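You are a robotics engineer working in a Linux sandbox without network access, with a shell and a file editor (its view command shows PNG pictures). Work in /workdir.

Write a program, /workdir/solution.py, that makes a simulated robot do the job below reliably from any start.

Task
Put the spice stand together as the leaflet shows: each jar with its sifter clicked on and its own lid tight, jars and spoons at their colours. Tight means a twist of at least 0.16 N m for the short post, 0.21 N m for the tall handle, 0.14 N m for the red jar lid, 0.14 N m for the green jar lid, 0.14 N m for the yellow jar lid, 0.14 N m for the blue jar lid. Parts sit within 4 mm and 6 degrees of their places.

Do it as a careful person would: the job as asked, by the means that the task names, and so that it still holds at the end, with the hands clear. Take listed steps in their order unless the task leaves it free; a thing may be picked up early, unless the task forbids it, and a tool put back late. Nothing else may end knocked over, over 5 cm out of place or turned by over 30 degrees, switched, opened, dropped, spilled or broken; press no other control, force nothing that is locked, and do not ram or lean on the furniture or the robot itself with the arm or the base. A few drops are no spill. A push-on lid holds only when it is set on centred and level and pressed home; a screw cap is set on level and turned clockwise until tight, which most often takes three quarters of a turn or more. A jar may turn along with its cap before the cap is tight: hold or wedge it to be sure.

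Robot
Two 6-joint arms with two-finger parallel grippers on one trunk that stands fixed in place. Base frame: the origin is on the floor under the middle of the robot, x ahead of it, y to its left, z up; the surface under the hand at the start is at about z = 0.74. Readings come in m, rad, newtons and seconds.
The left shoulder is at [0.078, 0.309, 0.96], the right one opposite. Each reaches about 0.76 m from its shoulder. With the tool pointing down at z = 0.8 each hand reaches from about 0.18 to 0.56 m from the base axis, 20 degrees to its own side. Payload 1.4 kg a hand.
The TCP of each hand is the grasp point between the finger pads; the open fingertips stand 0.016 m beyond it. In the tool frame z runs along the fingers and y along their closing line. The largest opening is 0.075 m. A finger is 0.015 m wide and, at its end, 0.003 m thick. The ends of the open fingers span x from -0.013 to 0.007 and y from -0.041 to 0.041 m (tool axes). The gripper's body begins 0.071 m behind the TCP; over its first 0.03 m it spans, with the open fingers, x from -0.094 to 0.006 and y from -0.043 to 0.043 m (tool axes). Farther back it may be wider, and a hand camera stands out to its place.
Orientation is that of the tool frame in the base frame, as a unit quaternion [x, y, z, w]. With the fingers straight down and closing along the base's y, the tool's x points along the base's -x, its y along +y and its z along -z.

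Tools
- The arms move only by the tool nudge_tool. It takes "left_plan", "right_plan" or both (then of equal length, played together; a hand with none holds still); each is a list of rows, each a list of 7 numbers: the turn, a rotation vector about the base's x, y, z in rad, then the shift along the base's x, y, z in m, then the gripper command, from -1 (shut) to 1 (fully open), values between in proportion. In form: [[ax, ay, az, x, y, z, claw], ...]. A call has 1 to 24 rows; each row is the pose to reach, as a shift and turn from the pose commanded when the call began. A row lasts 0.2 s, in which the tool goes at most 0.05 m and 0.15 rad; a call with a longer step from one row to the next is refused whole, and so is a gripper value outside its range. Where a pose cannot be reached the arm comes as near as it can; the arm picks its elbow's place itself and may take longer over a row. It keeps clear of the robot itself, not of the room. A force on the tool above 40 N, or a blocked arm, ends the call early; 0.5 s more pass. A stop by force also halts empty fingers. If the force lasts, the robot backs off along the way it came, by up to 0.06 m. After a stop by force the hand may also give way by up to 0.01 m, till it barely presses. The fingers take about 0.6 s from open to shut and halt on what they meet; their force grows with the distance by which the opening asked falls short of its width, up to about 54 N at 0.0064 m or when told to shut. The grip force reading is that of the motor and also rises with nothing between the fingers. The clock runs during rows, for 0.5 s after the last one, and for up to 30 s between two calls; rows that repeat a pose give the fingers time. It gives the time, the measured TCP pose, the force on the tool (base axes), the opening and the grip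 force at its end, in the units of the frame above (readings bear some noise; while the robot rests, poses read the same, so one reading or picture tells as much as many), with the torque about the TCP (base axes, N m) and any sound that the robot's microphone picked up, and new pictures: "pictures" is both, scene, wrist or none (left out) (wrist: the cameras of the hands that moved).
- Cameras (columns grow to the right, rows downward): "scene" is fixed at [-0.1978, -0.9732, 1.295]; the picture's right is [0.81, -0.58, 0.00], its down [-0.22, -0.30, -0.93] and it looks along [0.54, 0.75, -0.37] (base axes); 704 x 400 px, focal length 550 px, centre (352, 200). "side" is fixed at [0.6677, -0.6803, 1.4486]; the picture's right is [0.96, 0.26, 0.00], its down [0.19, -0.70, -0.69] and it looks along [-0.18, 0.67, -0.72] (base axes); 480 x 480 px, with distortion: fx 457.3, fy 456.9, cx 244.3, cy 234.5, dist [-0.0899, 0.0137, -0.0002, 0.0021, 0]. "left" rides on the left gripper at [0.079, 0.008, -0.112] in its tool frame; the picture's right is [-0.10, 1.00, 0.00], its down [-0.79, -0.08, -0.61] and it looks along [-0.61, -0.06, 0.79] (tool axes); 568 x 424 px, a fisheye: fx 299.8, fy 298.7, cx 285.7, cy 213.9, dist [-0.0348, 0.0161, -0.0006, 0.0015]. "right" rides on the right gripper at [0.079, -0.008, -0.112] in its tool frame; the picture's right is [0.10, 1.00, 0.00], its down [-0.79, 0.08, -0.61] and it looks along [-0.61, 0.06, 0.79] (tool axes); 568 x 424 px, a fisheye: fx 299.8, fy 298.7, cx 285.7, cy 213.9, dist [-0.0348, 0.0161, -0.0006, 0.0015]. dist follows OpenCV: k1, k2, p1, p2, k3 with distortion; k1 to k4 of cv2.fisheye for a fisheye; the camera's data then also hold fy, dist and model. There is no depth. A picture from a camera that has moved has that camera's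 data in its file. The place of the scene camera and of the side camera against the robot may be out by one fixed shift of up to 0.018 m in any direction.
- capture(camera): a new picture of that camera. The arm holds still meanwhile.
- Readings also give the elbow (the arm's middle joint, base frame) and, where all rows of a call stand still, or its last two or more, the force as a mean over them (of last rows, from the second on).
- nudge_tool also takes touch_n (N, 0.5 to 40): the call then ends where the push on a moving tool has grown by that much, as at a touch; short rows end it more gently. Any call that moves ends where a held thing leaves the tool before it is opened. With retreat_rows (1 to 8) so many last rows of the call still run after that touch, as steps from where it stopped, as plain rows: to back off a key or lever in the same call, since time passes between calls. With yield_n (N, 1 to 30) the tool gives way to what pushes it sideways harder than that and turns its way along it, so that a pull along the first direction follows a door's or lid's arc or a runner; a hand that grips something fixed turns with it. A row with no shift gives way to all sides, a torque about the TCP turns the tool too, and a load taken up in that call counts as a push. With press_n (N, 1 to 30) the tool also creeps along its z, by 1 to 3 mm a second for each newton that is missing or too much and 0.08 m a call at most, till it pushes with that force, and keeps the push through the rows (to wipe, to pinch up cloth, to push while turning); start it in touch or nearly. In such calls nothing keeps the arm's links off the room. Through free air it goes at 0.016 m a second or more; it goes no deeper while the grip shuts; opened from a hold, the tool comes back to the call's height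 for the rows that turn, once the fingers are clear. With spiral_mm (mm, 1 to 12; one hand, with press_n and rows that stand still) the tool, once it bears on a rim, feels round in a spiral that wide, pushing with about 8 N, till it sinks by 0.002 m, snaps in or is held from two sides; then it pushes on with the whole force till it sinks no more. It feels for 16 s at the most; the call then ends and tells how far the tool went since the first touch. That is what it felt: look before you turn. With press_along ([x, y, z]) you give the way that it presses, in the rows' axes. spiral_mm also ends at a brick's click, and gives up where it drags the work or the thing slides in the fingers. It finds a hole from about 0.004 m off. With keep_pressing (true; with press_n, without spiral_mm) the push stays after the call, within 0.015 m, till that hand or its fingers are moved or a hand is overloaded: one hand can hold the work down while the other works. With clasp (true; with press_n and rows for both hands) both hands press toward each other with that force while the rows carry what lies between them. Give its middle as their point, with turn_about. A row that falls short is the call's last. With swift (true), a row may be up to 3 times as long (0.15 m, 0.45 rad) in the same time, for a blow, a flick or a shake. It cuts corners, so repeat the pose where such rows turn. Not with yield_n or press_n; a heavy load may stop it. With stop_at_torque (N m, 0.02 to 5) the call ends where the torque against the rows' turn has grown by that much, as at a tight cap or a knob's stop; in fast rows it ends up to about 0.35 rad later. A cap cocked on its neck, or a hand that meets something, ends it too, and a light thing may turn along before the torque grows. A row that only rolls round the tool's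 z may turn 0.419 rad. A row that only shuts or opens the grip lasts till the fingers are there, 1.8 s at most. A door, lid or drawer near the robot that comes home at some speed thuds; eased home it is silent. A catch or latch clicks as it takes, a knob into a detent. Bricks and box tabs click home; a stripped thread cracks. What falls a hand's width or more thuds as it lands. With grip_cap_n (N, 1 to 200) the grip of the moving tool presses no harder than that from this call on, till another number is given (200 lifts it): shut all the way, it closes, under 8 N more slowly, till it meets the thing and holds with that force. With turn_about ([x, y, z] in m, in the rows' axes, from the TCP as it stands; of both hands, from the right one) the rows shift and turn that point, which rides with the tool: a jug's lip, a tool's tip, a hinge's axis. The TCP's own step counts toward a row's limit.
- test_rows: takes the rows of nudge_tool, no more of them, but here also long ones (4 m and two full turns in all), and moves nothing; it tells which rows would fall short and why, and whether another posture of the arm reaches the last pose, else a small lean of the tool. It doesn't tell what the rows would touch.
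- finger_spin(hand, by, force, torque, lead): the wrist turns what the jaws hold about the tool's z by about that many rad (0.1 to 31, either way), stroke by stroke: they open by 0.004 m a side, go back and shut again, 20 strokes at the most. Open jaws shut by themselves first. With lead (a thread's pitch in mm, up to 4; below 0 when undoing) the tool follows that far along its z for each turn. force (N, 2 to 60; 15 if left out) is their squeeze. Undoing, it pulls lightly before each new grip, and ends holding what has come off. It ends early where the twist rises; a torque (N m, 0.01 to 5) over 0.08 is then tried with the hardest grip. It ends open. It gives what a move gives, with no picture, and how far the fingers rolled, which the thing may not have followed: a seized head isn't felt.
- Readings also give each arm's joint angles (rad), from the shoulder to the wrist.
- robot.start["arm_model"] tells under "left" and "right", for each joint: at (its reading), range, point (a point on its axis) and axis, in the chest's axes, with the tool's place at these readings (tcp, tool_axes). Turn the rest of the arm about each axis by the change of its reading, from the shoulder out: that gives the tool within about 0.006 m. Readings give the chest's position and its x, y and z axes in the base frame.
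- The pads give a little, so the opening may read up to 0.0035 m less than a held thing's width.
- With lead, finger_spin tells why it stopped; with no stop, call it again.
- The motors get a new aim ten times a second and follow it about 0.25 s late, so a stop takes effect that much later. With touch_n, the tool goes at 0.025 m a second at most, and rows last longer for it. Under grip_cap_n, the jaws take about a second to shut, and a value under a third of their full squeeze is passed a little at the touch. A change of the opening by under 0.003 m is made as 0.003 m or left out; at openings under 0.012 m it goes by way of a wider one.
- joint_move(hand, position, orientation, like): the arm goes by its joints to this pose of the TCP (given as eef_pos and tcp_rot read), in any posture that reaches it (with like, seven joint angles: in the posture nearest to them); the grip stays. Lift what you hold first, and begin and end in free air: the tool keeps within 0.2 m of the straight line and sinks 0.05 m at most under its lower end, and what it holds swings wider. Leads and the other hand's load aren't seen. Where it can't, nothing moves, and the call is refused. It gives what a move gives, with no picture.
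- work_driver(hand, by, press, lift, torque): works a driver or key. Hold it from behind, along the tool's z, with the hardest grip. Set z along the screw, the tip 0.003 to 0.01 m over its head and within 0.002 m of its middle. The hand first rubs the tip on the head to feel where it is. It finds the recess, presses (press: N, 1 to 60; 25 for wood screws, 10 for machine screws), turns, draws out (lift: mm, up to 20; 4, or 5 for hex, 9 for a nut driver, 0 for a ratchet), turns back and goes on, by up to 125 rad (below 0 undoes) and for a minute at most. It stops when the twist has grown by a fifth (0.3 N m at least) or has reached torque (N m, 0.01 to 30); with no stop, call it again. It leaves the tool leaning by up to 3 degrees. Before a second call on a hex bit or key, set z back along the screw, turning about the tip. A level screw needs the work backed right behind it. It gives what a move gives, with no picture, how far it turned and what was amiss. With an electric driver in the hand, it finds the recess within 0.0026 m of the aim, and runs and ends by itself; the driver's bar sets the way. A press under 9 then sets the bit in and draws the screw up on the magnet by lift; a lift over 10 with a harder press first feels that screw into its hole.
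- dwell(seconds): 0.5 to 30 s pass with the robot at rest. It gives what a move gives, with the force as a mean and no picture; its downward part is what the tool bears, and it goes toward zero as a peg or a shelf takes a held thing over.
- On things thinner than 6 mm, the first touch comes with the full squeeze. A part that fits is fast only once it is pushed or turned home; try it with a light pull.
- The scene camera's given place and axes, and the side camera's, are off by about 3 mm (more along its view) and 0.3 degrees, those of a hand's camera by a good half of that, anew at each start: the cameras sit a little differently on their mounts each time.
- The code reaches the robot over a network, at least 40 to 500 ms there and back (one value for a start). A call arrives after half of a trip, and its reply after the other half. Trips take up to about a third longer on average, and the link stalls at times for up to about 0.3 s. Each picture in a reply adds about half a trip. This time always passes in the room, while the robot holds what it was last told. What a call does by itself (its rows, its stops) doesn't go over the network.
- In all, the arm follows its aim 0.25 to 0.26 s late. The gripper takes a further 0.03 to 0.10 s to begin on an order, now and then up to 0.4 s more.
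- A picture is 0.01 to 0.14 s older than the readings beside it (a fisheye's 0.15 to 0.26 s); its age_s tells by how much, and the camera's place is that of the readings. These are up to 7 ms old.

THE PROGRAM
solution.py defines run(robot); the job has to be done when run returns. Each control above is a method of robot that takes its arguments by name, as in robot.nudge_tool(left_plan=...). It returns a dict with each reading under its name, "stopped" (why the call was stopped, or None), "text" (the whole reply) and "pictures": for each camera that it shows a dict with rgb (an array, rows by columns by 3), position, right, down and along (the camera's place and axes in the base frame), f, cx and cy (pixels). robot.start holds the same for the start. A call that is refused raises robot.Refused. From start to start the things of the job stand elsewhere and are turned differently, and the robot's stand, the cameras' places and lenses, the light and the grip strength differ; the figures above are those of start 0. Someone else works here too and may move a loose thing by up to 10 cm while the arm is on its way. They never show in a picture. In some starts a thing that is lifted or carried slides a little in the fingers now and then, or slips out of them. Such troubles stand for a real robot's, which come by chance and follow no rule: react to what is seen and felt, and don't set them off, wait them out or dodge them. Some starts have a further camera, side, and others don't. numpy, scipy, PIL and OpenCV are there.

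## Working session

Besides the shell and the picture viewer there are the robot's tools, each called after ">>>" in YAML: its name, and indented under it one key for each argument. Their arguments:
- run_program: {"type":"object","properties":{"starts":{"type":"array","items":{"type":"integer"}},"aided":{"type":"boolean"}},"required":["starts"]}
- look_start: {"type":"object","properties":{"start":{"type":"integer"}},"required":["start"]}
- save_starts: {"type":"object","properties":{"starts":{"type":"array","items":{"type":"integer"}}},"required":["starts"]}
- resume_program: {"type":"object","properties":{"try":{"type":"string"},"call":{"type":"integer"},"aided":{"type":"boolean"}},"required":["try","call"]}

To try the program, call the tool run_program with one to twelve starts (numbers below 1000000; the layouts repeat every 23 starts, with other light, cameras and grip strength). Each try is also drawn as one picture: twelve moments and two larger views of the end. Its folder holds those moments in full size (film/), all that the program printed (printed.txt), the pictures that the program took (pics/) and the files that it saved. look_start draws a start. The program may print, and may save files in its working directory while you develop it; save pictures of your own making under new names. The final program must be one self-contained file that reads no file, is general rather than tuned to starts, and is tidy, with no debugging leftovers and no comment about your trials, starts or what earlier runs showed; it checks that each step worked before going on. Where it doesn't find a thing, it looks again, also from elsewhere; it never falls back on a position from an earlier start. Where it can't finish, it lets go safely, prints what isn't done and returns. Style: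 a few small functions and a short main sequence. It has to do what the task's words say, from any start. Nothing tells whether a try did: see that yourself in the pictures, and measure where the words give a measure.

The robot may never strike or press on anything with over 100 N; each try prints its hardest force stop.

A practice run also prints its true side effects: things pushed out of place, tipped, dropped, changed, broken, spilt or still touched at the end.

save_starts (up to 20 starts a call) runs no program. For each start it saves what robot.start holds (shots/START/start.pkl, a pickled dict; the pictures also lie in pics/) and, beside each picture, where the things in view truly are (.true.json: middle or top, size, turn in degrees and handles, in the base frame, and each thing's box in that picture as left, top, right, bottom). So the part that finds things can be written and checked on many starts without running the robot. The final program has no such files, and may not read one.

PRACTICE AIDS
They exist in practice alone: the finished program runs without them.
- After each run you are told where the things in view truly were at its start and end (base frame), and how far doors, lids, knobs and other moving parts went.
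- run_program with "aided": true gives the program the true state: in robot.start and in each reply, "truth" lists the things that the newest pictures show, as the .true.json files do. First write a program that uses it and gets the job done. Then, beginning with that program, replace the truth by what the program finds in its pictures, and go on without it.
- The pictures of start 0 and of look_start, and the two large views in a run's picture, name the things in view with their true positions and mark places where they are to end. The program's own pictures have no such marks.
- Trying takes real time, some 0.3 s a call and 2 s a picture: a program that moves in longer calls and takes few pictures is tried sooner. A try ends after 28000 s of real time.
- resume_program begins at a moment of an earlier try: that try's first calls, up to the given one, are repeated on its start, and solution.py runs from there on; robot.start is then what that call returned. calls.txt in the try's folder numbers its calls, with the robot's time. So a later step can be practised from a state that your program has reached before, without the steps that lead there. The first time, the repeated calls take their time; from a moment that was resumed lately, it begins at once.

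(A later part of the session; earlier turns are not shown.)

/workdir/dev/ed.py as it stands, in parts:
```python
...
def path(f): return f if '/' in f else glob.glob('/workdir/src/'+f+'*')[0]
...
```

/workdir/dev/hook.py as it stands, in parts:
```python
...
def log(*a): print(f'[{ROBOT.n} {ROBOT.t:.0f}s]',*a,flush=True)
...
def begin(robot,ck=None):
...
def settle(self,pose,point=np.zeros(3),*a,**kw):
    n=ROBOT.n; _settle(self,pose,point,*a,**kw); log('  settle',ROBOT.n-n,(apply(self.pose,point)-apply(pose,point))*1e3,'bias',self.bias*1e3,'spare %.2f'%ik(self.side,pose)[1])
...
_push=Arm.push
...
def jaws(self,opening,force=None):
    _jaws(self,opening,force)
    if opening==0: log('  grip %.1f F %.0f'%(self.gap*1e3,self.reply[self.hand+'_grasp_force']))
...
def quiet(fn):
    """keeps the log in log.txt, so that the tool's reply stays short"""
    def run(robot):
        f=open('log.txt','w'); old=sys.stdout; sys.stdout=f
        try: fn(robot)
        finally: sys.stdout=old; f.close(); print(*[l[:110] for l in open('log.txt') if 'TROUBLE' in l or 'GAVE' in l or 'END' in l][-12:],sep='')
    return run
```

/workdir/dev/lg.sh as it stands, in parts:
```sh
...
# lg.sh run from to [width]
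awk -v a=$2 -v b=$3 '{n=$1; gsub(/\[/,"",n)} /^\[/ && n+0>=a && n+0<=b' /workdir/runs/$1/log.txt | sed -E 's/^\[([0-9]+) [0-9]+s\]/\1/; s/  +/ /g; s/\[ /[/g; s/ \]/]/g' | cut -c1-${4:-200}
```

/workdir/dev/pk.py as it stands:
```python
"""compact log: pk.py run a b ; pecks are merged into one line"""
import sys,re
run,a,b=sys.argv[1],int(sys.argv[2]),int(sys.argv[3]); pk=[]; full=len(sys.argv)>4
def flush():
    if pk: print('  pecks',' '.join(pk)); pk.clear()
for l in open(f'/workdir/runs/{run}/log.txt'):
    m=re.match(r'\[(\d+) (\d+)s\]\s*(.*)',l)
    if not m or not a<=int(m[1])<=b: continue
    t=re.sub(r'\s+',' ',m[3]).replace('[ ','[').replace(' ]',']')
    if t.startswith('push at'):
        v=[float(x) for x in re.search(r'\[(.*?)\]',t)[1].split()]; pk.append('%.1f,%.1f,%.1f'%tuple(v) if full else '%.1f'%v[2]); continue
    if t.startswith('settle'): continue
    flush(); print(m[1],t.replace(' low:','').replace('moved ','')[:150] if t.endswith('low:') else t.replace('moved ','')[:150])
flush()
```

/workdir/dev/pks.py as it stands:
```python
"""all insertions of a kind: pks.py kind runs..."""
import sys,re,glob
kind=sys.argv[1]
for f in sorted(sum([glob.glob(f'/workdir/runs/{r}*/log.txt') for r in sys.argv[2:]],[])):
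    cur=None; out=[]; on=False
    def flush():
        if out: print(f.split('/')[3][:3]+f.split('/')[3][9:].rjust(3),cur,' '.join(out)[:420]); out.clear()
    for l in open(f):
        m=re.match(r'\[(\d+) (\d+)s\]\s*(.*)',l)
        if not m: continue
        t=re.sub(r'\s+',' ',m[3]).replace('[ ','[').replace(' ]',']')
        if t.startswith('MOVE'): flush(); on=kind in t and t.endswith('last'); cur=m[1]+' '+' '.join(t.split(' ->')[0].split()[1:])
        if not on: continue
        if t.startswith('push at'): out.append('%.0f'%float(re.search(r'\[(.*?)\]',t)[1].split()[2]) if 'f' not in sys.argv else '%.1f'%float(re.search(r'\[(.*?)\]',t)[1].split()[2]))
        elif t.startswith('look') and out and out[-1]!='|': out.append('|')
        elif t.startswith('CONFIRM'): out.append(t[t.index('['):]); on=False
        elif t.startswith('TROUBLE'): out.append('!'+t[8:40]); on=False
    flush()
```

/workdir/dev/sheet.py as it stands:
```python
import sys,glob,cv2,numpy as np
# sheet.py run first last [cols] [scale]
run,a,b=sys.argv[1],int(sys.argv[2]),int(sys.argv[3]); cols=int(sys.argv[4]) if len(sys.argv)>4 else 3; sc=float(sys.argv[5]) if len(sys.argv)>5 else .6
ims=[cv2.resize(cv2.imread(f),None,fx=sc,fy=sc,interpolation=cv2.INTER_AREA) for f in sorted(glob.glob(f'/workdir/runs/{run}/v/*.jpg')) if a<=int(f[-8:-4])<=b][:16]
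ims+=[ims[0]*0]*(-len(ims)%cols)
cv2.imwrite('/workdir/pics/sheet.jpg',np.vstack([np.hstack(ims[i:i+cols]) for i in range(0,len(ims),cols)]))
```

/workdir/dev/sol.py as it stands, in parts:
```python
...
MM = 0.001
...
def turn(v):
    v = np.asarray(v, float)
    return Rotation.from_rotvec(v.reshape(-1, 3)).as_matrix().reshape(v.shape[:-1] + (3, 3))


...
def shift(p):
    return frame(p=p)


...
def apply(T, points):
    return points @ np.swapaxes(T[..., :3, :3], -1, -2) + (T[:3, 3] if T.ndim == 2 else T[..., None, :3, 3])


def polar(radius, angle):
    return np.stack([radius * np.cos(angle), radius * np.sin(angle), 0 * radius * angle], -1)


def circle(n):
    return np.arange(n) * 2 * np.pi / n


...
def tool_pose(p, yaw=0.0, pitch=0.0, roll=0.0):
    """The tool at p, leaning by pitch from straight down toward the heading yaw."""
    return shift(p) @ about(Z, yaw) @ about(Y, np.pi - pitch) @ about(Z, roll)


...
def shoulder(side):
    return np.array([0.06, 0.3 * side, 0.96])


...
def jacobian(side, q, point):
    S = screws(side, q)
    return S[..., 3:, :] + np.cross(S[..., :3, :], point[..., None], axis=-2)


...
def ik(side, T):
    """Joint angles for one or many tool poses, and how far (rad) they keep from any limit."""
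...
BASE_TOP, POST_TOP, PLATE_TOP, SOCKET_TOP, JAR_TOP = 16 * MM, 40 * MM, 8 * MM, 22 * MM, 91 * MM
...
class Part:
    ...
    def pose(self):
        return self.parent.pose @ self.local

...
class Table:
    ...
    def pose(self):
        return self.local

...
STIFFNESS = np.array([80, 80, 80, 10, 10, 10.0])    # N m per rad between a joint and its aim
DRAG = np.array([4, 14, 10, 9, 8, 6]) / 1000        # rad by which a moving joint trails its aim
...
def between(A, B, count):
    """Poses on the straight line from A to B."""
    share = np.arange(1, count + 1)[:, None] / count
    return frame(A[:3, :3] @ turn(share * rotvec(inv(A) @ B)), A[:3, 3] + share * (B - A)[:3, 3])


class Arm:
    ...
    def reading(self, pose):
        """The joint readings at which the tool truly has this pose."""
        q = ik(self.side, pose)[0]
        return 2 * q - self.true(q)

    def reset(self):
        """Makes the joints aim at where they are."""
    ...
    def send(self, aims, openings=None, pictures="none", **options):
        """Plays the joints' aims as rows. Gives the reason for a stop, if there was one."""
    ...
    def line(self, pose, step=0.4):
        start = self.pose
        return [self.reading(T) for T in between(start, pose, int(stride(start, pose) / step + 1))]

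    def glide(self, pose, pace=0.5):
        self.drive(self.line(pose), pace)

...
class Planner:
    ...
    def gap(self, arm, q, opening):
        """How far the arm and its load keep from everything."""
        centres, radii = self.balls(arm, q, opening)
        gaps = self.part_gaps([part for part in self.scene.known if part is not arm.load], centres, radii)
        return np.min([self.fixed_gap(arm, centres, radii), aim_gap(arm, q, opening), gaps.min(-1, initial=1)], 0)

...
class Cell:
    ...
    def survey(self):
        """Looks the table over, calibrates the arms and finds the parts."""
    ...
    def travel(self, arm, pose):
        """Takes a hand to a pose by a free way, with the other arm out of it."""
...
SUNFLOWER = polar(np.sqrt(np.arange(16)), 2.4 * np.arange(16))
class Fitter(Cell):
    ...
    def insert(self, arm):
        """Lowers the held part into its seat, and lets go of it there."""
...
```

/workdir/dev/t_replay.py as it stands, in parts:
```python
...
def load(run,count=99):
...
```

```bash
cd /workdir && cat > solution.py <<'E'
import sys; sys.path.insert(0,'/workdir/dev')
from hook import *
import hook
def go(robot):
    job=begin(robot); job.survey(); sc=job.scene; pl=job.planner; rec=[]
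    tip=16*MM*Z
    for arm,pitch,roll in ((job.arms[1],.15,0),(job.arms[0],.75,0),(job.arms[1],.5,1.3)):
        best=None
        for a in circle(12):
            p=sc.base.pose[:3,3]+BASE_TOP*Z+polar(.045,a); h=np.arctan2(*(p-shoulder(arm.side))[1::-1]); T=tool_pose(p,h,pitch,roll)@shift(-tip)
            q,sp=ik(arm.side,shift(.02*Z)@T); g=pl.gap(arm,q[None],0)[0]+min(sp,.2)*.1
            if best is None or g>best[0]: best=g,T
        if best[0]<.022: log('skip',best[0]); continue
        T=best[1]; arm.jaws(0,40); job.travel(arm,shift(.02*Z)@T); arm.settle(shift(.008*Z)@T,tip)
        hook._push(arm,between(shift(.008*Z)@T,shift(-.001*Z)@T,5),-1.5*Z,tip)
        T=shift((apply(arm.pose,tip)-apply(T,tip))[2]*Z)@T
        def spot(): return apply(arm.pose,tip)-apply(T,tip)
        def play(spots,shares,hyst,gain=1,tail=1):
            aims=[]; last=arm.q; lead=np.zeros(6)
            for s,f in zip(spots,shares):
                q=arm.reading(shift(s)@T); step=np.clip((q-last)/.001,-1,1)
                lead=np.clip(lead+2*step,-1,1) if hyst else step
                aims.append(q+gain*lead*DRAG+arm.bias+1.13*jacobian(arm.side,q,apply(T,tip)).T@(-1.5*f*Z)/STIFFNESS); last=q
            arm.send(aims+aims[-1:]*tail)
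        for name,hyst,gain,rises,side in (('old',0,1,(2.5,2.5,1,-.5,-2),0),('hyst',1,1,(2.5,2.5,1,-.5,-2),0),('hyst high',1,1,(5,5,5,3.5,2,.5,-1,-2),0),
                                     ('hyst 1.25',1,1.25,(5,5,5,3.5,2,.5,-1,-2),0),('side',1,1,(5,5,5,5,3.5,2,.5,-1,-2),1),('drop',1,1,(8,8,8,4,1,-1,-2),0)):
            got=[]; drift=np.zeros(3)
            for aside in SUNFLOWER*.7*MM:
                hop=[aside+drift+r*MM*Z for r in rises]
                if side: hop[0]=hop[0]+4*MM*T[:3,1]*0+polar(4*MM,h+np.pi/2); hop[1]=hop[0]
                play([spot()*[1,1,0]+rises[0]*MM*Z,*hop],[0]*(len(hop)-1)+[.3,1],hyst,gain)
                got.append(spot()); drift+=.2*(aside-spot())*[1,1,0]
            R=turn(-h*Z); got=np.array(got)@R.T*1e3; want=SUNFLOWER*.7@R.T
            log(arm.hand,pitch,roll,name.ljust(10),'slope %.2f %.2f'%tuple(np.polyfit(want[:,k],got[:,k],1)[0] for k in(0,1)),'mean',(got-want).mean(0),'sd %.2f %.2f %.2f'%tuple((got-want).std(0)))
        arm.settle(shift(.004*Z)@T,tip); q0=arm.reading(T)
        for f in (2,8,15,22,28):
            J=jacobian(arm.side,q0,apply(T,tip)); d=J.T@(-f*Z)/STIFFNESS
            arm.send(list(np.linspace(arm.aim,q0+arm.bias+1.13*d,5)[1:])+[q0+arm.bias+1.13*d]*2)
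            log('  F',f,arm.reply[arm.hand+'_force'],'spot',spot()*1e3,'dq',(arm.q-q0)*1e3,'d',d*1e3)
        arm.send(list(np.linspace(arm.aim,q0+arm.bias,5))); log('  after',spot()*1e3)
        arm.glide(shift(.04*Z)@T)
run=quiet(go)
E
echo ok
```

```text
ok
```

>>> run_program:
  starts: [3,8]

```text
start 3: the program ran to its end; ended at 991 s after 401 calls; force stops 0; side effects: none; picture: runs/037_start3/film.png
truly, at the start (base frame, m): spice stand base middle [0.458, -0.016, 0.754], turned 177.0 degrees; holder plate middle [0.68, 0.173, 0.763], turned -93.0 degrees; paprika spice jar middle [0.394, -0.178, 0.785], turned -97.0 degrees; red measuring spoon middle [0.374, 0.198, 0.746], turned 175.0 degrees; sage spice jar middle [0.54, -0.203, 0.785], turned -83.0 degrees; green measuring spoon middle [0.437, 0.21, 0.746], turned 180.0 degrees; mustard spice jar middle [0.609, -0.112, 0.785], turned -9.0 degrees; yellow measuring spoon middle [0.486, 0.19, 0.745], turned 171.0 degrees; allspice spice jar middle [0.71, -0.112, 0.785], turned -97.0 degrees; blue measuring spoon middle [0.547, 0.22, 0.745], turned -172.0 degrees; short post middle [0.64, -0.015, 0.753], turned -180.0 degrees; tall handle middle [0.682, 0.042, 0.753], turned -98.0 degrees; white sifter middle [0.38, 0.105, 0.744], turned 90.0 degrees; red jar lid middle [0.595, -0.275, 0.75], turned 17.0 degrees; white sifter middle [0.444, 0.105, 0.744], turned 90.0 degrees; green jar lid middle [0.73, -0.252, 0.75], turned -89.0 degrees
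truly, at the end (base frame, m): spice stand base middle [0.458, -0.016, 0.754], turned 177.0 degrees; holder plate middle [0.68, 0.173, 0.763], turned -93.0 degrees; paprika spice jar middle [0.394, -0.178, 0.785], turned -97.0 degrees; red measuring spoon middle [0.374, 0.198, 0.746], turned 175.0 degrees; sage spice jar middle [0.54, -0.203, 0.785], turned -83.0 degrees; green measuring spoon middle [0.437, 0.21, 0.746], turned 180.0 degrees; mustard spice jar middle [0.609, -0.112, 0.785], turned -9.0 degrees; yellow measuring spoon middle [0.486, 0.19, 0.745], turned 171.0 degrees; allspice spice jar middle [0.71, -0.112, 0.785], turned -97.0 degrees; blue measuring spoon middle [0.547, 0.22, 0.745], turned -172.0 degrees; short post middle [0.64, -0.015, 0.753], turned -180.0 degrees; tall handle middle [0.682, 0.042, 0.753], turned -98.0 degrees; white sifter middle [0.38, 0.105, 0.744], turned 90.0 degrees; red jar lid middle [0.595, -0.275, 0.75], turned 17.0 degrees; white sifter middle [0.444, 0.105, 0.744], turned 90.0 degrees; green jar lid middle [0.73, -0.252, 0.75], turned -89.0 degrees

start 8: the program ran to its end; ended at 982 s after 402 calls; force stops 0; side effects: none; picture: runs/037_start8/film.png
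truly, at the start (base frame, m): spice stand base middle [0.455, -0.075, 0.754], turned -90.0 degrees; holder plate middle [0.604, 0.124, 0.763], turned -93.0 degrees; paprika spice jar middle [0.33, -0.174, 0.785], turned 176.0 degrees; red measuring spoon middle [0.327, 0.164, 0.746], turned -172.0 degrees; sage spice jar middle [0.41, -0.212, 0.785], turned 175.0 degrees; green measuring spoon middle [0.387, 0.16, 0.746], turned 180.0 degrees; mustard spice jar middle [0.479, -0.206, 0.785], turned -97.0 degrees; yellow measuring spoon middle [0.435, 0.166, 0.745], turned -177.0 degrees; allspice spice jar middle [0.637, -0.148, 0.785], turned -77.0 degrees; blue measuring spoon middle [0.488, 0.168, 0.745], turned -179.0 degrees; short post middle [0.654, -0.055, 0.753], turned 97.0 degrees; tall handle middle [0.732, -0.295, 0.753], turned -94.0 degrees; white sifter middle [0.322, -0.022, 0.744], turned 119.0 degrees; red jar lid middle [0.512, -0.324, 0.75], turned 80.0 degrees; white sifter middle [0.383, 0.044, 0.744], turned 76.0 degrees; green jar lid middle [0.556, -0.224, 0.75], turned 83.0 degrees
truly, at the end (base frame, m): spice stand base middle [0.455, -0.075, 0.754], turned -90.0 degrees; holder plate middle [0.604, 0.124, 0.763], turned -93.0 degrees; paprika spice jar middle [0.33, -0.174, 0.785], turned 176.0 degrees; red measuring spoon middle [0.327, 0.164, 0.746], turned -172.0 degrees; sage spice jar middle [0.41, -0.212, 0.785], turned 175.0 degrees; green measuring spoon middle [0.387, 0.16, 0.746], turned 180.0 degrees; mustard spice jar middle [0.479, -0.206, 0.785], turned -97.0 degrees; yellow measuring spoon middle [0.435, 0.166, 0.745], turned -177.0 degrees; allspice spice jar middle [0.637, -0.148, 0.785], turned -77.0 degrees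; blue measuring spoon middle [0.488, 0.168, 0.745], turned -179.0 degrees; short post middle [0.654, -0.055, 0.753], turned 97.0 degrees; tall handle middle [0.732, -0.295, 0.753], turned -94.0 degrees; white sifter middle [0.322, -0.022, 0.744], turned 119.0 degrees; red jar lid middle [0.512, -0.324, 0.75], turned 80.0 degrees; white sifter middle [0.383, 0.044, 0.744], turned 76.0 degrees; green jar lid middle [0.556, -0.224, 0.75], turned 83.0 degrees
```

```bash
cd /workdir && for s in 3 8; do grep -v "look\|settle\|find\|grip" runs/037_start$s/log.txt | sed -E 's/^\[[0-9]+ [0-9]+s\]//; s/  +/ /g'; done
```

```text
 right 0.15 0 old slope 0.33 0.13 mean [ 0.2 -0.3 -0.2] sd 1.32 1.25 0.33
 right 0.15 0 hyst slope 0.55 0.21 mean [ 0.1 0.1 -0.2] sd 1.31 1.16 0.39
 right 0.15 0 hyst high slope 0.86 0.25 mean [-0.4 -0.2 -0.1] sd 1.18 1.12 0.41
 right 0.15 0 hyst 1.25 slope 0.94 0.24 mean [-0.4 -0.1 -0.3] sd 0.89 1.20 0.41
 right 0.15 0 side slope 0.56 0.04 mean [-0.3 -0.1 -0.3] sd 1.28 1.44 0.33
 right 0.15 0 drop slope 1.89 0.25 mean [-0.6 -0.1 -0.3] sd 1.47 1.21 0.40
 F 2 [-0.8, 0.1, 2.7] spot [-1.9 -2. -0.2] dq [ 0.4 -5.6 11.9 0.9 2.2 -0.9] d [ 0. 11.9 6. -0.8 0.2 -0.1]
 F 8 [-4.2, -3.0, 8.5] spot [-2.2 -2.4 -1.3] dq [-0.8 -4. 14. -0.8 1.9 -0.8] d [ 0. 47.7 24.1 -3.3 0.6 -0.6]
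 F 15 [-0.3, -0.3, 16.5] spot [-2.8 -2.8 -2.1] dq [ 0.7 -1.6 13.5 1. 3.1 -0.9] d [ 0. 89.4 45.2 -6.1 1.2 -1.1]
 F 22 [0.8, 0.5, 23.8] spot [-4.3 -4. -4. ] dq [ 0.8 2.9 13.7 4. 3.1 -0.8] d [ 0. 131.1 66.3 -9. 1.7 -1.6]
 F 28 [-0.4, -0.4, 28.4] spot [ -6.7 -6.2 -10.2] dq [ 0.1 14.1 17.4 3.3 3.3 -0.9] d [ 0. 166.9 84.3 -11.4 2.2 -2. ]
 after [-1.6 -2.2 0. ]
 left 0.75 0 old slope 0.32 0.27 mean [ 0.5 -0.1 0.3] sd 1.11 1.05 0.24
 left 0.75 0 hyst slope 0.79 0.32 mean [ 0.3 -0.1 0.2] sd 0.84 1.01 0.41
 left 0.75 0 hyst high slope 1.39 0.47 mean [-0. -0.2 0.2] sd 0.74 0.91 0.47
 left 0.75 0 hyst 1.25 slope 1.52 0.41 mean [ 0.1 -0.4 0.1] sd 1.41 0.92 0.48
 left 0.75 0 side slope 1.21 0.38 mean [-0.1 -0.4 -0. ] sd 0.83 0.96 0.40
 left 0.75 0 drop slope 1.48 0.44 mean [ 0. -0.3 0. ] sd 0.92 0.93 0.41
 F 2 [0.4, -1.2, 2.3] spot [-3.3 1.8 0.4] dq [ 1.8 -7.4 -0.1 24.7 3.1 -0.1] d [ 0. 12.3 8. 29. -0.5 -0.5]
 F 8 [-0.8, -0.9, 9.1] spot [-4.5 2.9 -0.9] dq [ 1.4 -6.5 0.8 29.2 3.3 -2.2] d [ 0. 49.1 31.9 116.1 -2. -2. ]
 F 15 [-0.4, 1.2, 16.0] spot [-7.3 4. -3.4] dq [ 3.3 -4.5 2.4 38. 0.9 -3.1] d [ 0. 92.1 59.7 217.8 -3.7 -3.8]
 F 22 [-0.6, 0.6, 22.9] spot [-12.1 7.8 -11.2] dq [ 2.1 6.3 8.1 45.3 3. -5.1] d [ 0. 135. 87.6 319.4 -5.4 -5.5]
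 robot: stopped in row 6 (left hand): the arm was blocked (hand on something outside); the commanded pose is now the measured one
 F 28 [0.0, -0.1, -0.5] spot [-0.9 0.2 2.5] dq [ 1. -9.8 7.9 -1.7 0.4 -0.2] d [ 0. 171.8 111.5 406.5 -6.9 -7. ]
 after [-0.8 0.4 2.6]
 right 0.5 1.3 old slope 0.36 0.07 mean [0.2 0.3 0.2] sd 1.42 1.35 0.33
 right 0.5 1.3 hyst slope 0.66 0.15 mean [-0.1 0.2 -0.1] sd 0.92 1.26 0.34
 right 0.5 1.3 hyst high slope 1.03 0.16 mean [-0.2 0.1 -0. ] sd 0.75 1.28 0.32
 right 0.5 1.3 hyst 1.25 slope 1.14 0.24 mean [-0.3 0.2 -0.1] sd 1.06 1.55 0.44
 right 0.5 1.3 side slope 0.89 0.33 mean [-0.5 0.5 -0.1] sd 0.96 1.54 0.34
 right 0.5 1.3 drop slope 1.28 0.16 mean [-0.5 0.3 -0.1] sd 1.05 1.34 0.40
 F 2 [0.0, -0.6, 1.1] spot [-2.2 -1.8 1.9] dq [ 2.4 -7.7 -0.5 18.2 5.3 -3.1] d [ 0. 12.7 7.8 22. 9.1 -3.6]
 F 8 [-0.6, -0.9, 8.1] spot [-4.6 -3.8 -1.5] dq [ 2.1 -3.5 1.9 24.7 8.5 -3. ] d [ 0. 51. 31.4 87.9 36.5 -14.3]
 F 15 [1.6, 0.8, 15.3] spot [-7. -5.8 -4. ] dq [ 3.9 -1.6 3.7 33.6 12.5 0. ] d [ 0. 95.5 58.8 164.9 68.5 -26.8]
 F 22 [0.1, -0.4, 22.6] spot [-10.1 -8.4 -7.7] dq [ 3.4 1.1 9.5 39.3 15.6 -0.1] d [ 0. 140.1 86.3 241.8 100.4 -39.3]
 F 28 [0.0, -0.4, 28.3] spot [-12.6 -10.7 -14. ] dq [ 3.1 12.2 11.3 40.8 19.2 2. ] d [ 0. 178.4 109.9 307.8 127.8 -50. ]
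 after [-3.3 -1.4 1.2]
 right 0.15 0 old slope 0.38 0.16 mean [ 0.3 -0. -0.1] sd 1.17 1.25 0.40
 right 0.15 0 hyst slope 0.41 0.21 mean [ 0.2 0. -0. ] sd 1.37 1.19 0.32
 right 0.15 0 hyst high slope 0.89 0.24 mean [-0.1 0.1 0. ] sd 1.03 1.16 0.34
 right 0.15 0 hyst 1.25 slope 1.27 0.22 mean [-0.2 -0.2 -0.2] sd 1.20 1.28 0.27
 right 0.15 0 side slope 0.79 0.20 mean [-0.3 0.3 -0.1] sd 1.14 1.24 0.36
 right 0.15 0 drop slope 1.21 0.20 mean [-0.2 0. -0.1] sd 0.96 1.20 0.37
 F 2 [-5.6, -3.3, 1.8] spot [-0.8 -0.6 0. ] dq [-0.7 -5.2 10.8 -4.8 0.3 0.5] d [ 0. 12.1 6. -1.2 0.8 -0.1]
 F 8 [2.7, 1.4, 9.3] spot [-1.1 -0.9 -1. ] dq [-1.1 -2.8 10.6 -4.6 0.4 0.5] d [ 0. 48.2 24.1 -4.9 3.3 -0.5]
 F 15 [4.1, 2.7, 17.3] spot [-1.9 -1.1 -2.2] dq [ 1.2 -4.9 19.2 -10.4 2. 0.6] d [ 0. 90.4 45.2 -9.2 6.2 -0.9]
 F 22 [0.9, 0.1, 24.2] spot [-3.2 -2.2 -4.2] dq [ -0. -3.2 24.4 -11.6 2.4 0.5] d [ 0. 132.6 66.3 -13.5 9.1 -1.4]
 F 28 [0.7, 0.7, 29.5] spot [-5.6 -3.7 -8.2] dq [ 0.4 15.8 6. 5.5 4.3 0.6] d [ 0. 168.7 84.4 -17.2 11.6 -1.8]
 after [-0.8 -0.5 1.1]
 left 0.75 0 old slope 0.61 0.20 mean [ 0.6 -0. 0.1] sd 0.81 1.11 0.67
 left 0.75 0 hyst slope 0.91 0.20 mean [ 0.4 0. -0.4] sd 0.81 1.12 0.79
 left 0.75 0 hyst high slope 1.43 0.27 mean [ 0.2 0. -0.5] sd 0.96 1.14 0.85
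 left 0.75 0 hyst 1.25 slope 1.71 0.24 mean [ 0.3 -0.1 -0.5] sd 1.39 1.13 0.93
 left 0.75 0 side slope 1.44 0.29 mean [ 0.1 0.1 -0.3] sd 0.80 0.98 0.88
 left 0.75 0 drop slope 2.11 0.32 mean [ 0. 0. -0.5] sd 1.85 1.11 0.84
 F 2 [-0.8, 0.6, 1.7] spot [-3.7 2.6 -0.2] dq [ 0.7 -6.7 2.5 23.4 0.2 2.3] d [ 0. 13.4 8.5 28.8 -1.5 1.1]
 F 8 [0.2, 0.2, 7.3] spot [-4.8 3.3 -2.1] dq [ 0.1 -3.7 3.7 25.2 -2.9 2.3] d [ 0. 53.6 34.1 115.4 -6.1 4.5]
 F 15 [1.5, -1.8, 17.0] spot [-7.7 4.2 -5.4] dq [-0. 0.7 4.5 33.3 -9.9 5.3] d [ 0. 100.6 64. 216.3 -11.4 8.5]
 F 22 [-0.7, 0.6, 22.3] spot [-11.5 6.1 -10. ] dq [ 1.9 5.5 6.8 43.5 -12.2 7.4] d [ 0. 147.5 93.8 317.2 -16.7 12.4]
 robot: stopped in row 6 (left hand): the arm was blocked (hand on something outside); the commanded pose is now the measured one
 F 28 [1.0, -0.6, 0.9] spot [ 0. -1.6 2.4] dq [ 1.2 -7.6 17.3 -27. -2.9 5.3] d [ 0. 187.7 119.4 403.8 -21.2 15.8]
 after [ 0.5 -1.7 3.7]
 right 0.5 1.3 old slope 0.02 0.09 mean [0.4 0.2 0.4] sd 1.39 1.39 0.17
 right 0.5 1.3 hyst slope 0.37 0.10 mean [ 0.4 -0.1 0.2] sd 1.03 1.43 0.18
 right 0.5 1.3 hyst high slope 0.87 0.14 mean [-0.4 0.1 0.2] sd 1.10 1.29 0.32
 right 0.5 1.3 hyst 1.25 slope 1.40 0.34 mean [-0.3 0.1 0.1] sd 1.43 1.09 0.29
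 right 0.5 1.3 side slope 1.11 0.15 mean [-0.2 0.3 0.2] sd 0.80 1.30 0.31
 right 0.5 1.3 drop slope 0.89 0.29 mean [-0.3 -0. 0.3] sd 1.78 1.19 0.36
 F 2 [-1.3, -1.0, 2.1] spot [-3.1 -2.2 0.5] dq [-2. -8.5 8.6 7. 2.2 -1.2] d [ 0. 12. 7.4 21. 9.6 -4.4]
 F 8 [0.1, 0.2, 6.7] spot [-4. -3.2 -1.2] dq [-2.7 -5.4 7.7 11.2 5.7 -3.1] d [ 0. 47.9 29.7 84.2 38.4 -17.7]
 F 15 [-0.4, -0.6, 17.2] spot [-6.4 -4.4 -3.3] dq [-1.7 -2.3 6.1 23.4 7.3 -4.1] d [ 0. 89.8 55.7 157.8 72. -33.2]
 F 22 [0.9, 0.7, 24.0] spot [-10. -6.4 -6.9] dq [-1.5 0.8 11.1 28.6 9.1 -6.1] d [ 0. 131.8 81.7 231.5 105.6 -48.6]
 F 28 [1.2, 0.2, 28.5] spot [-13.3 -7.4 -12.7] dq [ 1.9 12.3 11. 32.7 10.2 -6.2] d [ 0. 167.7 103.9 294.6 134.3 -61.9]
 after [-2.6 -0.7 1.4]
```

```bash
cd /workdir
cat > solution.py <<'E'
import sys; sys.path.insert(0,'/workdir/dev')
from hook import *
import hook
def go(robot):
    job=begin(robot); rec=[]; rnd=np.random.default_rng(1)
    for a in job.arms: a.reset()
    for arm,p,pitch in ((job.arms[1],[.43,-.05,.93],.15),(job.arms[0],[.5,.05,.93],.75),(job.arms[1],[.33,-.2,.93],0)):
        p=np.array(p); T=tool_pose(p,np.arctan2(*(p-shoulder(arm.side))[1::-1]),pitch,0); job.travel(arm,T); q0=arm.aim.copy(); aim=q0.copy()
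        for k in range(60):
            new=q0+rnd.uniform(-1,1,6)*[.02,.03,.025,.025,.02,.02]; before=arm.q.copy(); n=(1,4)[k%2]
            arm.send(list(np.linspace(aim,new,n+1)[1:])+[new]); rec.append((arm.side,pitch,n,aim,new,before,arm.q.copy(),np.array(arm.reply[arm.hand+'_joint angles']))); aim=new
    pickle.dump(rec,open('rec.pkl','wb'))
run=quiet(go)
E
echo ok
```

```text
ok
```

>>> run_program:
  starts: [3,31]

```text
start 3: the program ran to its end; ended at 276 s after 188 calls; force stops 0; side effects: none; picture: runs/038_start3/film.png
truly, at the start (base frame, m): spice stand base middle [0.458, -0.016, 0.754], turned 177.0 degrees; holder plate middle [0.68, 0.173, 0.763], turned -93.0 degrees; paprika spice jar middle [0.394, -0.178, 0.785], turned -97.0 degrees; red measuring spoon middle [0.374, 0.198, 0.746], turned 175.0 degrees; sage spice jar middle [0.54, -0.203, 0.785], turned -83.0 degrees; green measuring spoon middle [0.437, 0.21, 0.746], turned 180.0 degrees; mustard spice jar middle [0.609, -0.112, 0.785], turned -9.0 degrees; yellow measuring spoon middle [0.486, 0.19, 0.745], turned 171.0 degrees; allspice spice jar middle [0.71, -0.112, 0.785], turned -97.0 degrees; blue measuring spoon middle [0.547, 0.22, 0.745], turned -172.0 degrees; short post middle [0.64, -0.015, 0.753], turned -180.0 degrees; tall handle middle [0.682, 0.042, 0.753], turned -98.0 degrees; white sifter middle [0.38, 0.105, 0.744], turned 90.0 degrees; red jar lid middle [0.595, -0.275, 0.75], turned 17.0 degrees; white sifter middle [0.444, 0.105, 0.744], turned 90.0 degrees; green jar lid middle [0.73, -0.252, 0.75], turned -89.0 degrees
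truly, at the end (base frame, m): spice stand base middle [0.458, -0.016, 0.754], turned 177.0 degrees; holder plate middle [0.68, 0.173, 0.763], turned -93.0 degrees; paprika spice jar middle [0.394, -0.178, 0.785], turned -97.0 degrees; red measuring spoon middle [0.374, 0.198, 0.746], turned 175.0 degrees; sage spice jar middle [0.54, -0.203, 0.785], turned -83.0 degrees; green measuring spoon middle [0.437, 0.21, 0.746], turned 180.0 degrees; mustard spice jar middle [0.609, -0.112, 0.785], turned -9.0 degrees; yellow measuring spoon middle [0.486, 0.19, 0.745], turned 171.0 degrees; allspice spice jar middle [0.71, -0.112, 0.785], turned -97.0 degrees; blue measuring spoon middle [0.547, 0.22, 0.745], turned -172.0 degrees; short post middle [0.64, -0.015, 0.753], turned -180.0 degrees; tall handle middle [0.682, 0.042, 0.753], turned -98.0 degrees; white sifter middle [0.38, 0.105, 0.744], turned 90.0 degrees; red jar lid middle [0.595, -0.275, 0.75], turned 17.0 degrees; white sifter middle [0.444, 0.105, 0.744], turned 90.0 degrees; green jar lid middle [0.73, -0.252, 0.75], turned -89.0 degrees

start 31: the program ran to its end; ended at 248 s after 188 calls; force stops 0; side effects: none; picture: runs/038_start31/film.png
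truly, at the start (base frame, m): spice stand base middle [0.455, -0.075, 0.754], turned -90.0 degrees; holder plate middle [0.604, 0.124, 0.763], turned -93.0 degrees; paprika spice jar middle [0.33, -0.174, 0.785], turned 176.0 degrees; red measuring spoon middle [0.327, 0.164, 0.746], turned -172.0 degrees; sage spice jar middle [0.41, -0.212, 0.785], turned 175.0 degrees; green measuring spoon middle [0.387, 0.16, 0.746], turned 180.0 degrees; mustard spice jar middle [0.479, -0.206, 0.785], turned -97.0 degrees; yellow measuring spoon middle [0.435, 0.166, 0.745], turned -177.0 degrees; allspice spice jar middle [0.637, -0.148, 0.785], turned -77.0 degrees; blue measuring spoon middle [0.488, 0.168, 0.745], turned -179.0 degrees; short post middle [0.654, -0.055, 0.753], turned 97.0 degrees; tall handle middle [0.732, -0.295, 0.753], turned -94.0 degrees; white sifter middle [0.322, -0.022, 0.744], turned 119.0 degrees; red jar lid middle [0.512, -0.324, 0.75], turned 80.0 degrees; white sifter middle [0.383, 0.044, 0.744], turned 76.0 degrees; green jar lid middle [0.556, -0.224, 0.75], turned 83.0 degrees
truly, at the end (base frame, m): spice stand base middle [0.455, -0.075, 0.754], turned -90.0 degrees; holder plate middle [0.604, 0.124, 0.763], turned -93.0 degrees; paprika spice jar middle [0.33, -0.174, 0.785], turned 176.0 degrees; red measuring spoon middle [0.327, 0.164, 0.746], turned -172.0 degrees; sage spice jar middle [0.41, -0.212, 0.785], turned 175.0 degrees; green measuring spoon middle [0.387, 0.16, 0.746], turned 180.0 degrees; mustard spice jar middle [0.479, -0.206, 0.785], turned -97.0 degrees; yellow measuring spoon middle [0.435, 0.166, 0.745], turned -177.0 degrees; allspice spice jar middle [0.637, -0.148, 0.785], turned -77.0 degrees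; blue measuring spoon middle [0.488, 0.168, 0.745], turned -179.0 degrees; short post middle [0.654, -0.055, 0.753], turned 97.0 degrees; tall handle middle [0.732, -0.295, 0.753], turned -94.0 degrees; white sifter middle [0.322, -0.022, 0.744], turned 119.0 degrees; red jar lid middle [0.512, -0.324, 0.75], turned 80.0 degrees; white sifter middle [0.383, 0.044, 0.744], turned 76.0 degrees; green jar lid middle [0.556, -0.224, 0.75], turned 83.0 degrees
```

```bash
cd /workdir && cat > /tmp/f.py <<'E'
import pickle,numpy as np,cv2,glob
im=np.full((6*200,6*260,3),255,np.uint8)
for r,f in enumerate(sorted(glob.glob('runs/038*/rec.pkl'))):
    rec=pickle.load(open(f,'rb'))
    for g in range(3):
        R=rec[60*g:60*g+60]; new,before,q=(np.array([x[k] for x in R])*1e3 for k in(4,5,6)); n=np.array([x[2] for x in R]); row=3*r+g; out=[]
        for j in range(6):
            e=new[:,j]-before[:,j]; m=q[:,j]-before[:,j]
            best=min((np.std(d:=m-(e-b-np.clip(e-b,-D,D)))**2+d.mean()**2,b,D) for b in np.arange(-15,15,.5) for D in np.arange(0,25,.5)); out.append('b%5.1f D%4.1f r%.1f'%(best[1],best[2],best[0]**.5))
            cv2.line(im,(260*j,200*row+100),(260*j+250,200*row+100),(200,200,200)); cv2.line(im,(260*j+130,200*row),(260*j+130,200*row+195),(200,200,200))
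            for a,b,k in zip(e,m,n): cv2.circle(im,(int(260*j+130+a*3),int(200*row+100-b*3.5)),2,(0,0,255) if k==1 else (255,0,0),-1)
        print(f[5:17],R[0][:2],' | '.join(out))
cv2.imwrite('pics/fric.png',im)
E
python3 /tmp/f.py
```

```text
038_start3/r (-1, 0.15) b  1.0 D 5.0 r1.7 | b -3.0 D19.0 r3.8 | b -3.0 D 7.0 r6.6 | b  3.0 D 9.0 r5.5 | b  0.5 D 8.0 r2.2 | b  1.0 D 5.5 r1.9
038_start3/r (1, 0.75) b -0.5 D 3.5 r2.0 | b -2.0 D17.0 r1.4 | b -3.5 D 9.5 r2.9 | b  0.5 D 8.5 r3.4 | b -0.5 D 9.5 r2.7 | b -0.5 D 5.5 r2.0
038_start3/r (-1, 0) b  1.5 D 5.0 r2.1 | b -1.5 D13.0 r2.5 | b -4.0 D 9.0 r2.9 | b  2.0 D 8.5 r2.4 | b  0.0 D 8.5 r1.9 | b  2.0 D 5.0 r2.3
038_start31/ (-1, 0.15) b  0.0 D 4.0 r1.5 | b -2.5 D16.5 r3.3 | b -2.0 D 5.5 r6.9 | b  0.5 D 5.0 r4.6 | b  0.0 D 8.0 r2.0 | b  0.5 D 7.5 r2.0
038_start31/ (1, 0.75) b  0.0 D 3.5 r1.9 | b -1.5 D19.0 r1.8 | b -1.5 D 9.0 r3.5 | b -1.5 D 8.0 r4.6 | b  0.0 D 9.0 r2.7 | b  1.0 D 5.5 r1.9
038_start31/ (-1, 0) b  0.5 D 3.5 r1.9 | b -2.0 D14.0 r2.8 | b -2.5 D 8.0 r3.4 | b -0.5 D 7.5 r2.8 | b  0.5 D 8.0 r2.2 | b  0.0 D 6.5 r2.6
```

View /workdir/pics/fric.png

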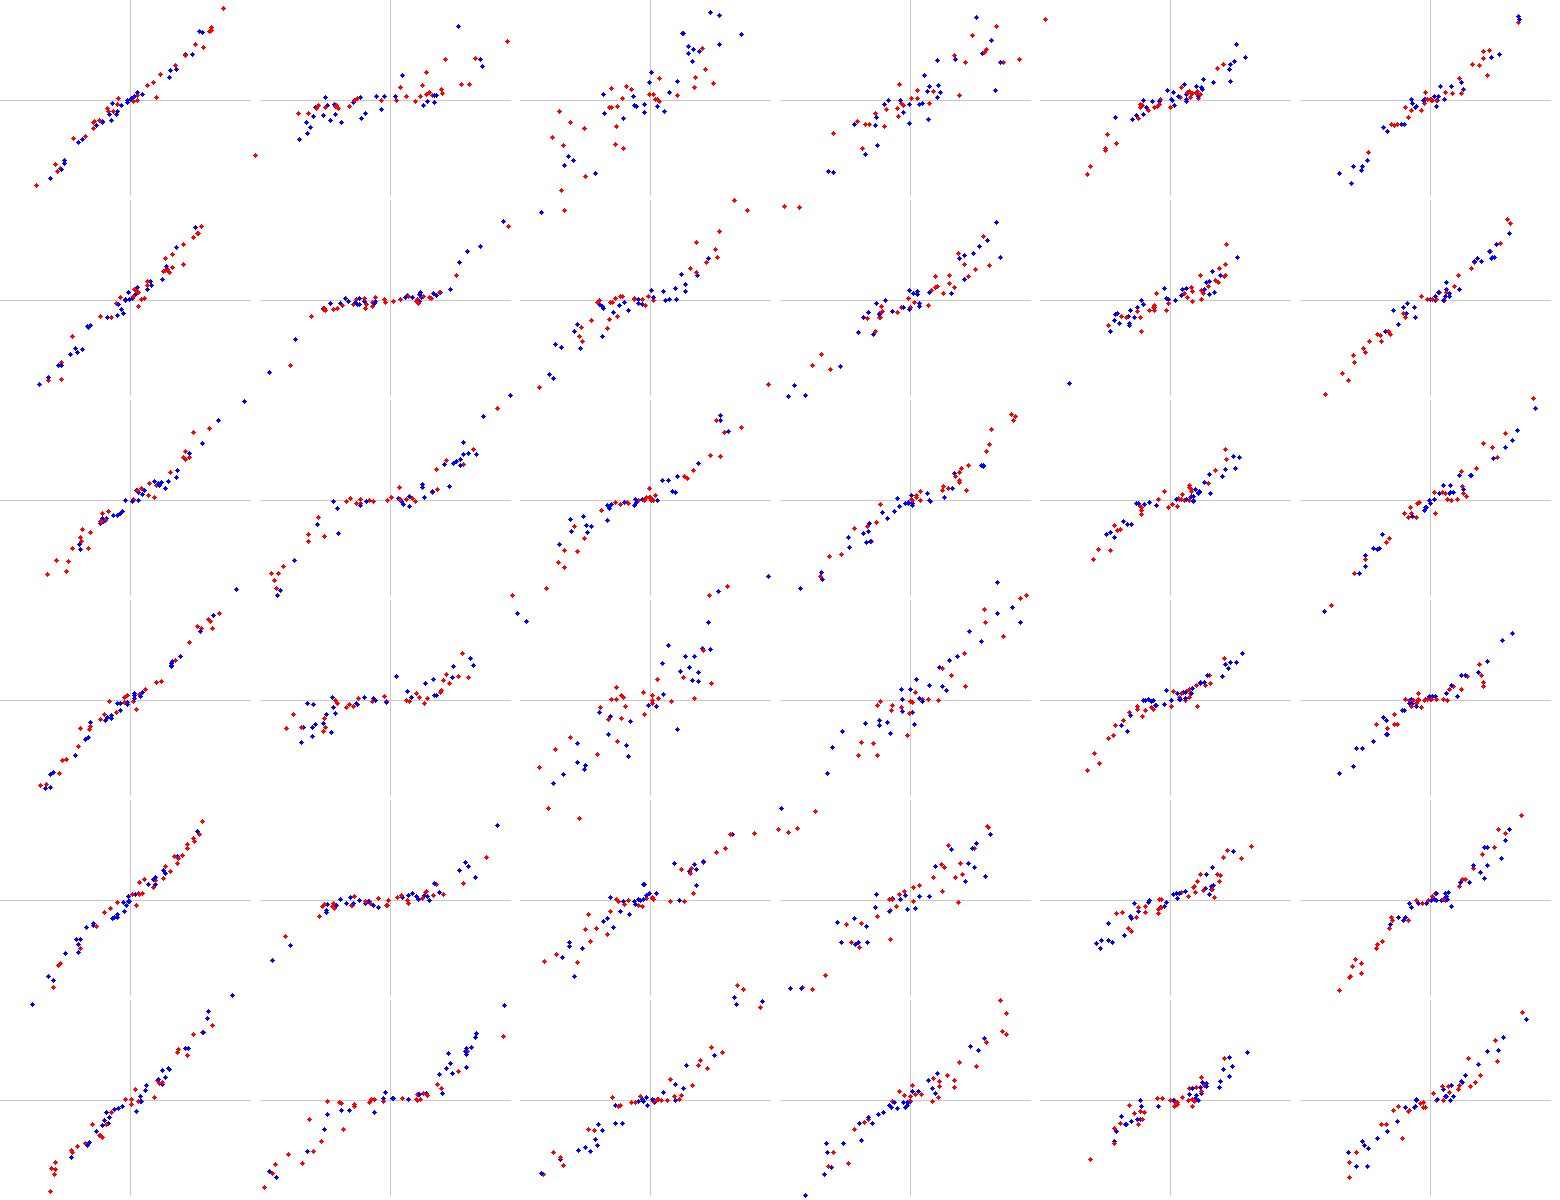

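```bash
cd /workdir && cat > /tmp/b.py <<'E'
import sys,glob,pickle; sys.path[:0]=['/workdir/dev','/workdir']
from sol import *
np.set_printoptions(precision=1,suppress=True,linewidth=200)
for d in sorted(glob.glob('runs/03[46]*')):
    j=pickle.load(open(sorted(glob.glob(d+'/ck_*'))[-1],'rb'))[0]
    print(d[5:],*[ '%s +-%s'%(a.error[12:18]*1e3,np.sqrt(np.diag(j.scene.spread))[a.slot][12:18][[0,4,5]]*1e3) for a in j.arms], 'cam',*[a.error[27:]*1e3 for a in j.arms])
E
python3 /tmp/b.py;  python3 dev/sheet.py 036_start3 1380 1406 4 0.5; python3 dev/pk.py 036_start3 1358 1406 f | cut -c1-200
```

```text
034_start16 [-2.5 -0.7  0.1 -0.3 -0.5 -0.2] +-[0.2 0.3 0.4] [-2.4 -1.  -0.  -0.3 -1.1 -0.2] +-[0.2 0.3 0.4] cam [1.2 2.  3. ] [ 0.3 -0.4 -2.2]
034_start17 [-2.5 -1.8  0.8 -0.1 -2.  -0.8] +-[0.4 0.7 0.6] [-2.3 -0.3 -0.1 -0.1 -0.8 -0.6] +-[0.2 0.3 0.3] cam [-0.6  0.  -0.7] [ 0.4 -1.  -0.9]
034_start9 [-2.4 -0.8  0.5 -0.2 -0.1 -0.7] +-[0.3 0.5 0.6] [-2.4 -0.8 -0.1 -0.4 -1.1 -0.6] +-[0.2 0.4 0.4] cam [-2.6  0.5 -2. ] [1.  1.3 0.2]
036_start0 [-3.1 -1.1  0.4 -1.2 -2.2 -0.8] +-[0.3 0.6 0.5] [-2.8 -1.2 -0.1 -0.5 -0.6 -0.8] +-[0.1 0.2 0.3] cam [-1.  -0.6  0.7] [ 2.5  1.3 -1.5]
036_start10 [-2.8 -0.9  0.   0.1 -1.  -0.5] +-[0.2 0.4 0.4] [-2.4 -1.  -0.6 -0.5 -0.8 -0.5] +-[0.1 0.2 0.3] cam [ 0.5 -0.3 -0.3] [-2.2 -1.5 -1.4]
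036_start3 [-2.3 -0.6 -0.   0.  -1.5 -0.7] +-[0.3 0.5 0.5] [-2.3 -0.6 -0.2 -0.1 -1.1 -0.6] +-[0.2 0.3 0.3] cam [-0.3  0.4 -1.9] [-0.8  0.7  1.3]
036_start5 [-1.5 -1.4 -0.7 -1.2  0.9 -0.4] +-[0.1 0.2 0.3] [-2.8 -0.6 -0.  -0.5 -2.1 -0.7] +-[0.3 0.7 0.6] cam [-0.   0.3  0. ] [1.7 1.8 1.8]
036_start6 [-2.7 -1.5  0.4 -0.2 -1.5 -0.6] +-[0.2 0.4 0.4] [-2.7 -0.7 -0.3  0.2 -1.7 -1.3] +-[0.2 0.4 0.4] cam [ 0.4 -0.7 -1.2] [ 1.7  2.2 -2.3]
036_start8 [-2.4 -1.1  0.5 -0.2 -1.7 -0.7] +-[0.3 0.5 0.5] [-2.4 -0.7 -0.1  0.1 -1.4 -0.7] +-[0.2 0.4 0.4] cam [ 0.5 -0.5 -4.8] [-0.3 -0.7 -0.9]
1358 look green lid 0.93 [0.4 0.3 -0.6] 0.1deg low: red lid 0.29
1358 CONFIRM green lid [0.4 -0.5 0.1] tilt 1.1 
1358 DONE green lid
1358 MOUNT red spoon real 3480 cpu 90 pics 402 moves 2968 MB 216
1358 MOVE r red spoon h58 t48 p45 i30 -> up [0.36, -0.06] last
1360 look red spoon 0.90 [-0. 0. -0.] 0.0deg
1362 look red spoon 0.90 [-0. 0. -0.] 0.0deg
1364 look red spoon 0.94 [-0. -0. -0.] 0.0deg
1368 look red spoon 0.79 [-0. -0. 0.] 0.0deg
1370 grip 9.9 F 31
1372 look red spoon 0.64 [1.5 -1.6 -4.] 2.5deg
1375 look red spoon 0.64 [0.8 -1.1 0.1] 1.1deg low: red lid 0.11
1377 look red spoon 0.76 [-3.1 2.2 -0.9] 2.1deg low: red lid 0.17
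1379 look red spoon 0.84 [0.9 -0.9 0.3] 0.1deg low: red lid 0.12
  pecks 0.5,-0.3,60.2 0.9,-0.5,56.2 0.8,-0.5,48.1 0.7,-0.7,36.2 0.5,-0.7,24.1 0.3,-0.3,13.4 0.3,-0.5,13.5
1388 look red spoon 0.85 [-0.6 0. -1.1] 0.7deg
1392 look red spoon 0.63 [-9.9 -0.3 -1.7] 8.7deg
1396 look red spoon 0.60 [0.9 -1.6 1.7] 1.5deg low: red lid 0.34
1400 look red spoon 0.50 [2. -1.1 0.3] 1.7deg
1404 look red spoon 0.54 [0. 0.6 0.6] 0.3deg
1404 CONFIRM red spoon [0.3 -7.6 1.2] tilt 6.5 BAD
1404 TROUBLE the red spoon does not sit in its place
1406 MOUNT red spoon real 3585 cpu 93 pics 421 moves 3052 MB 216
1406 TROUBLE no hand can bring the red spoon to its place
```

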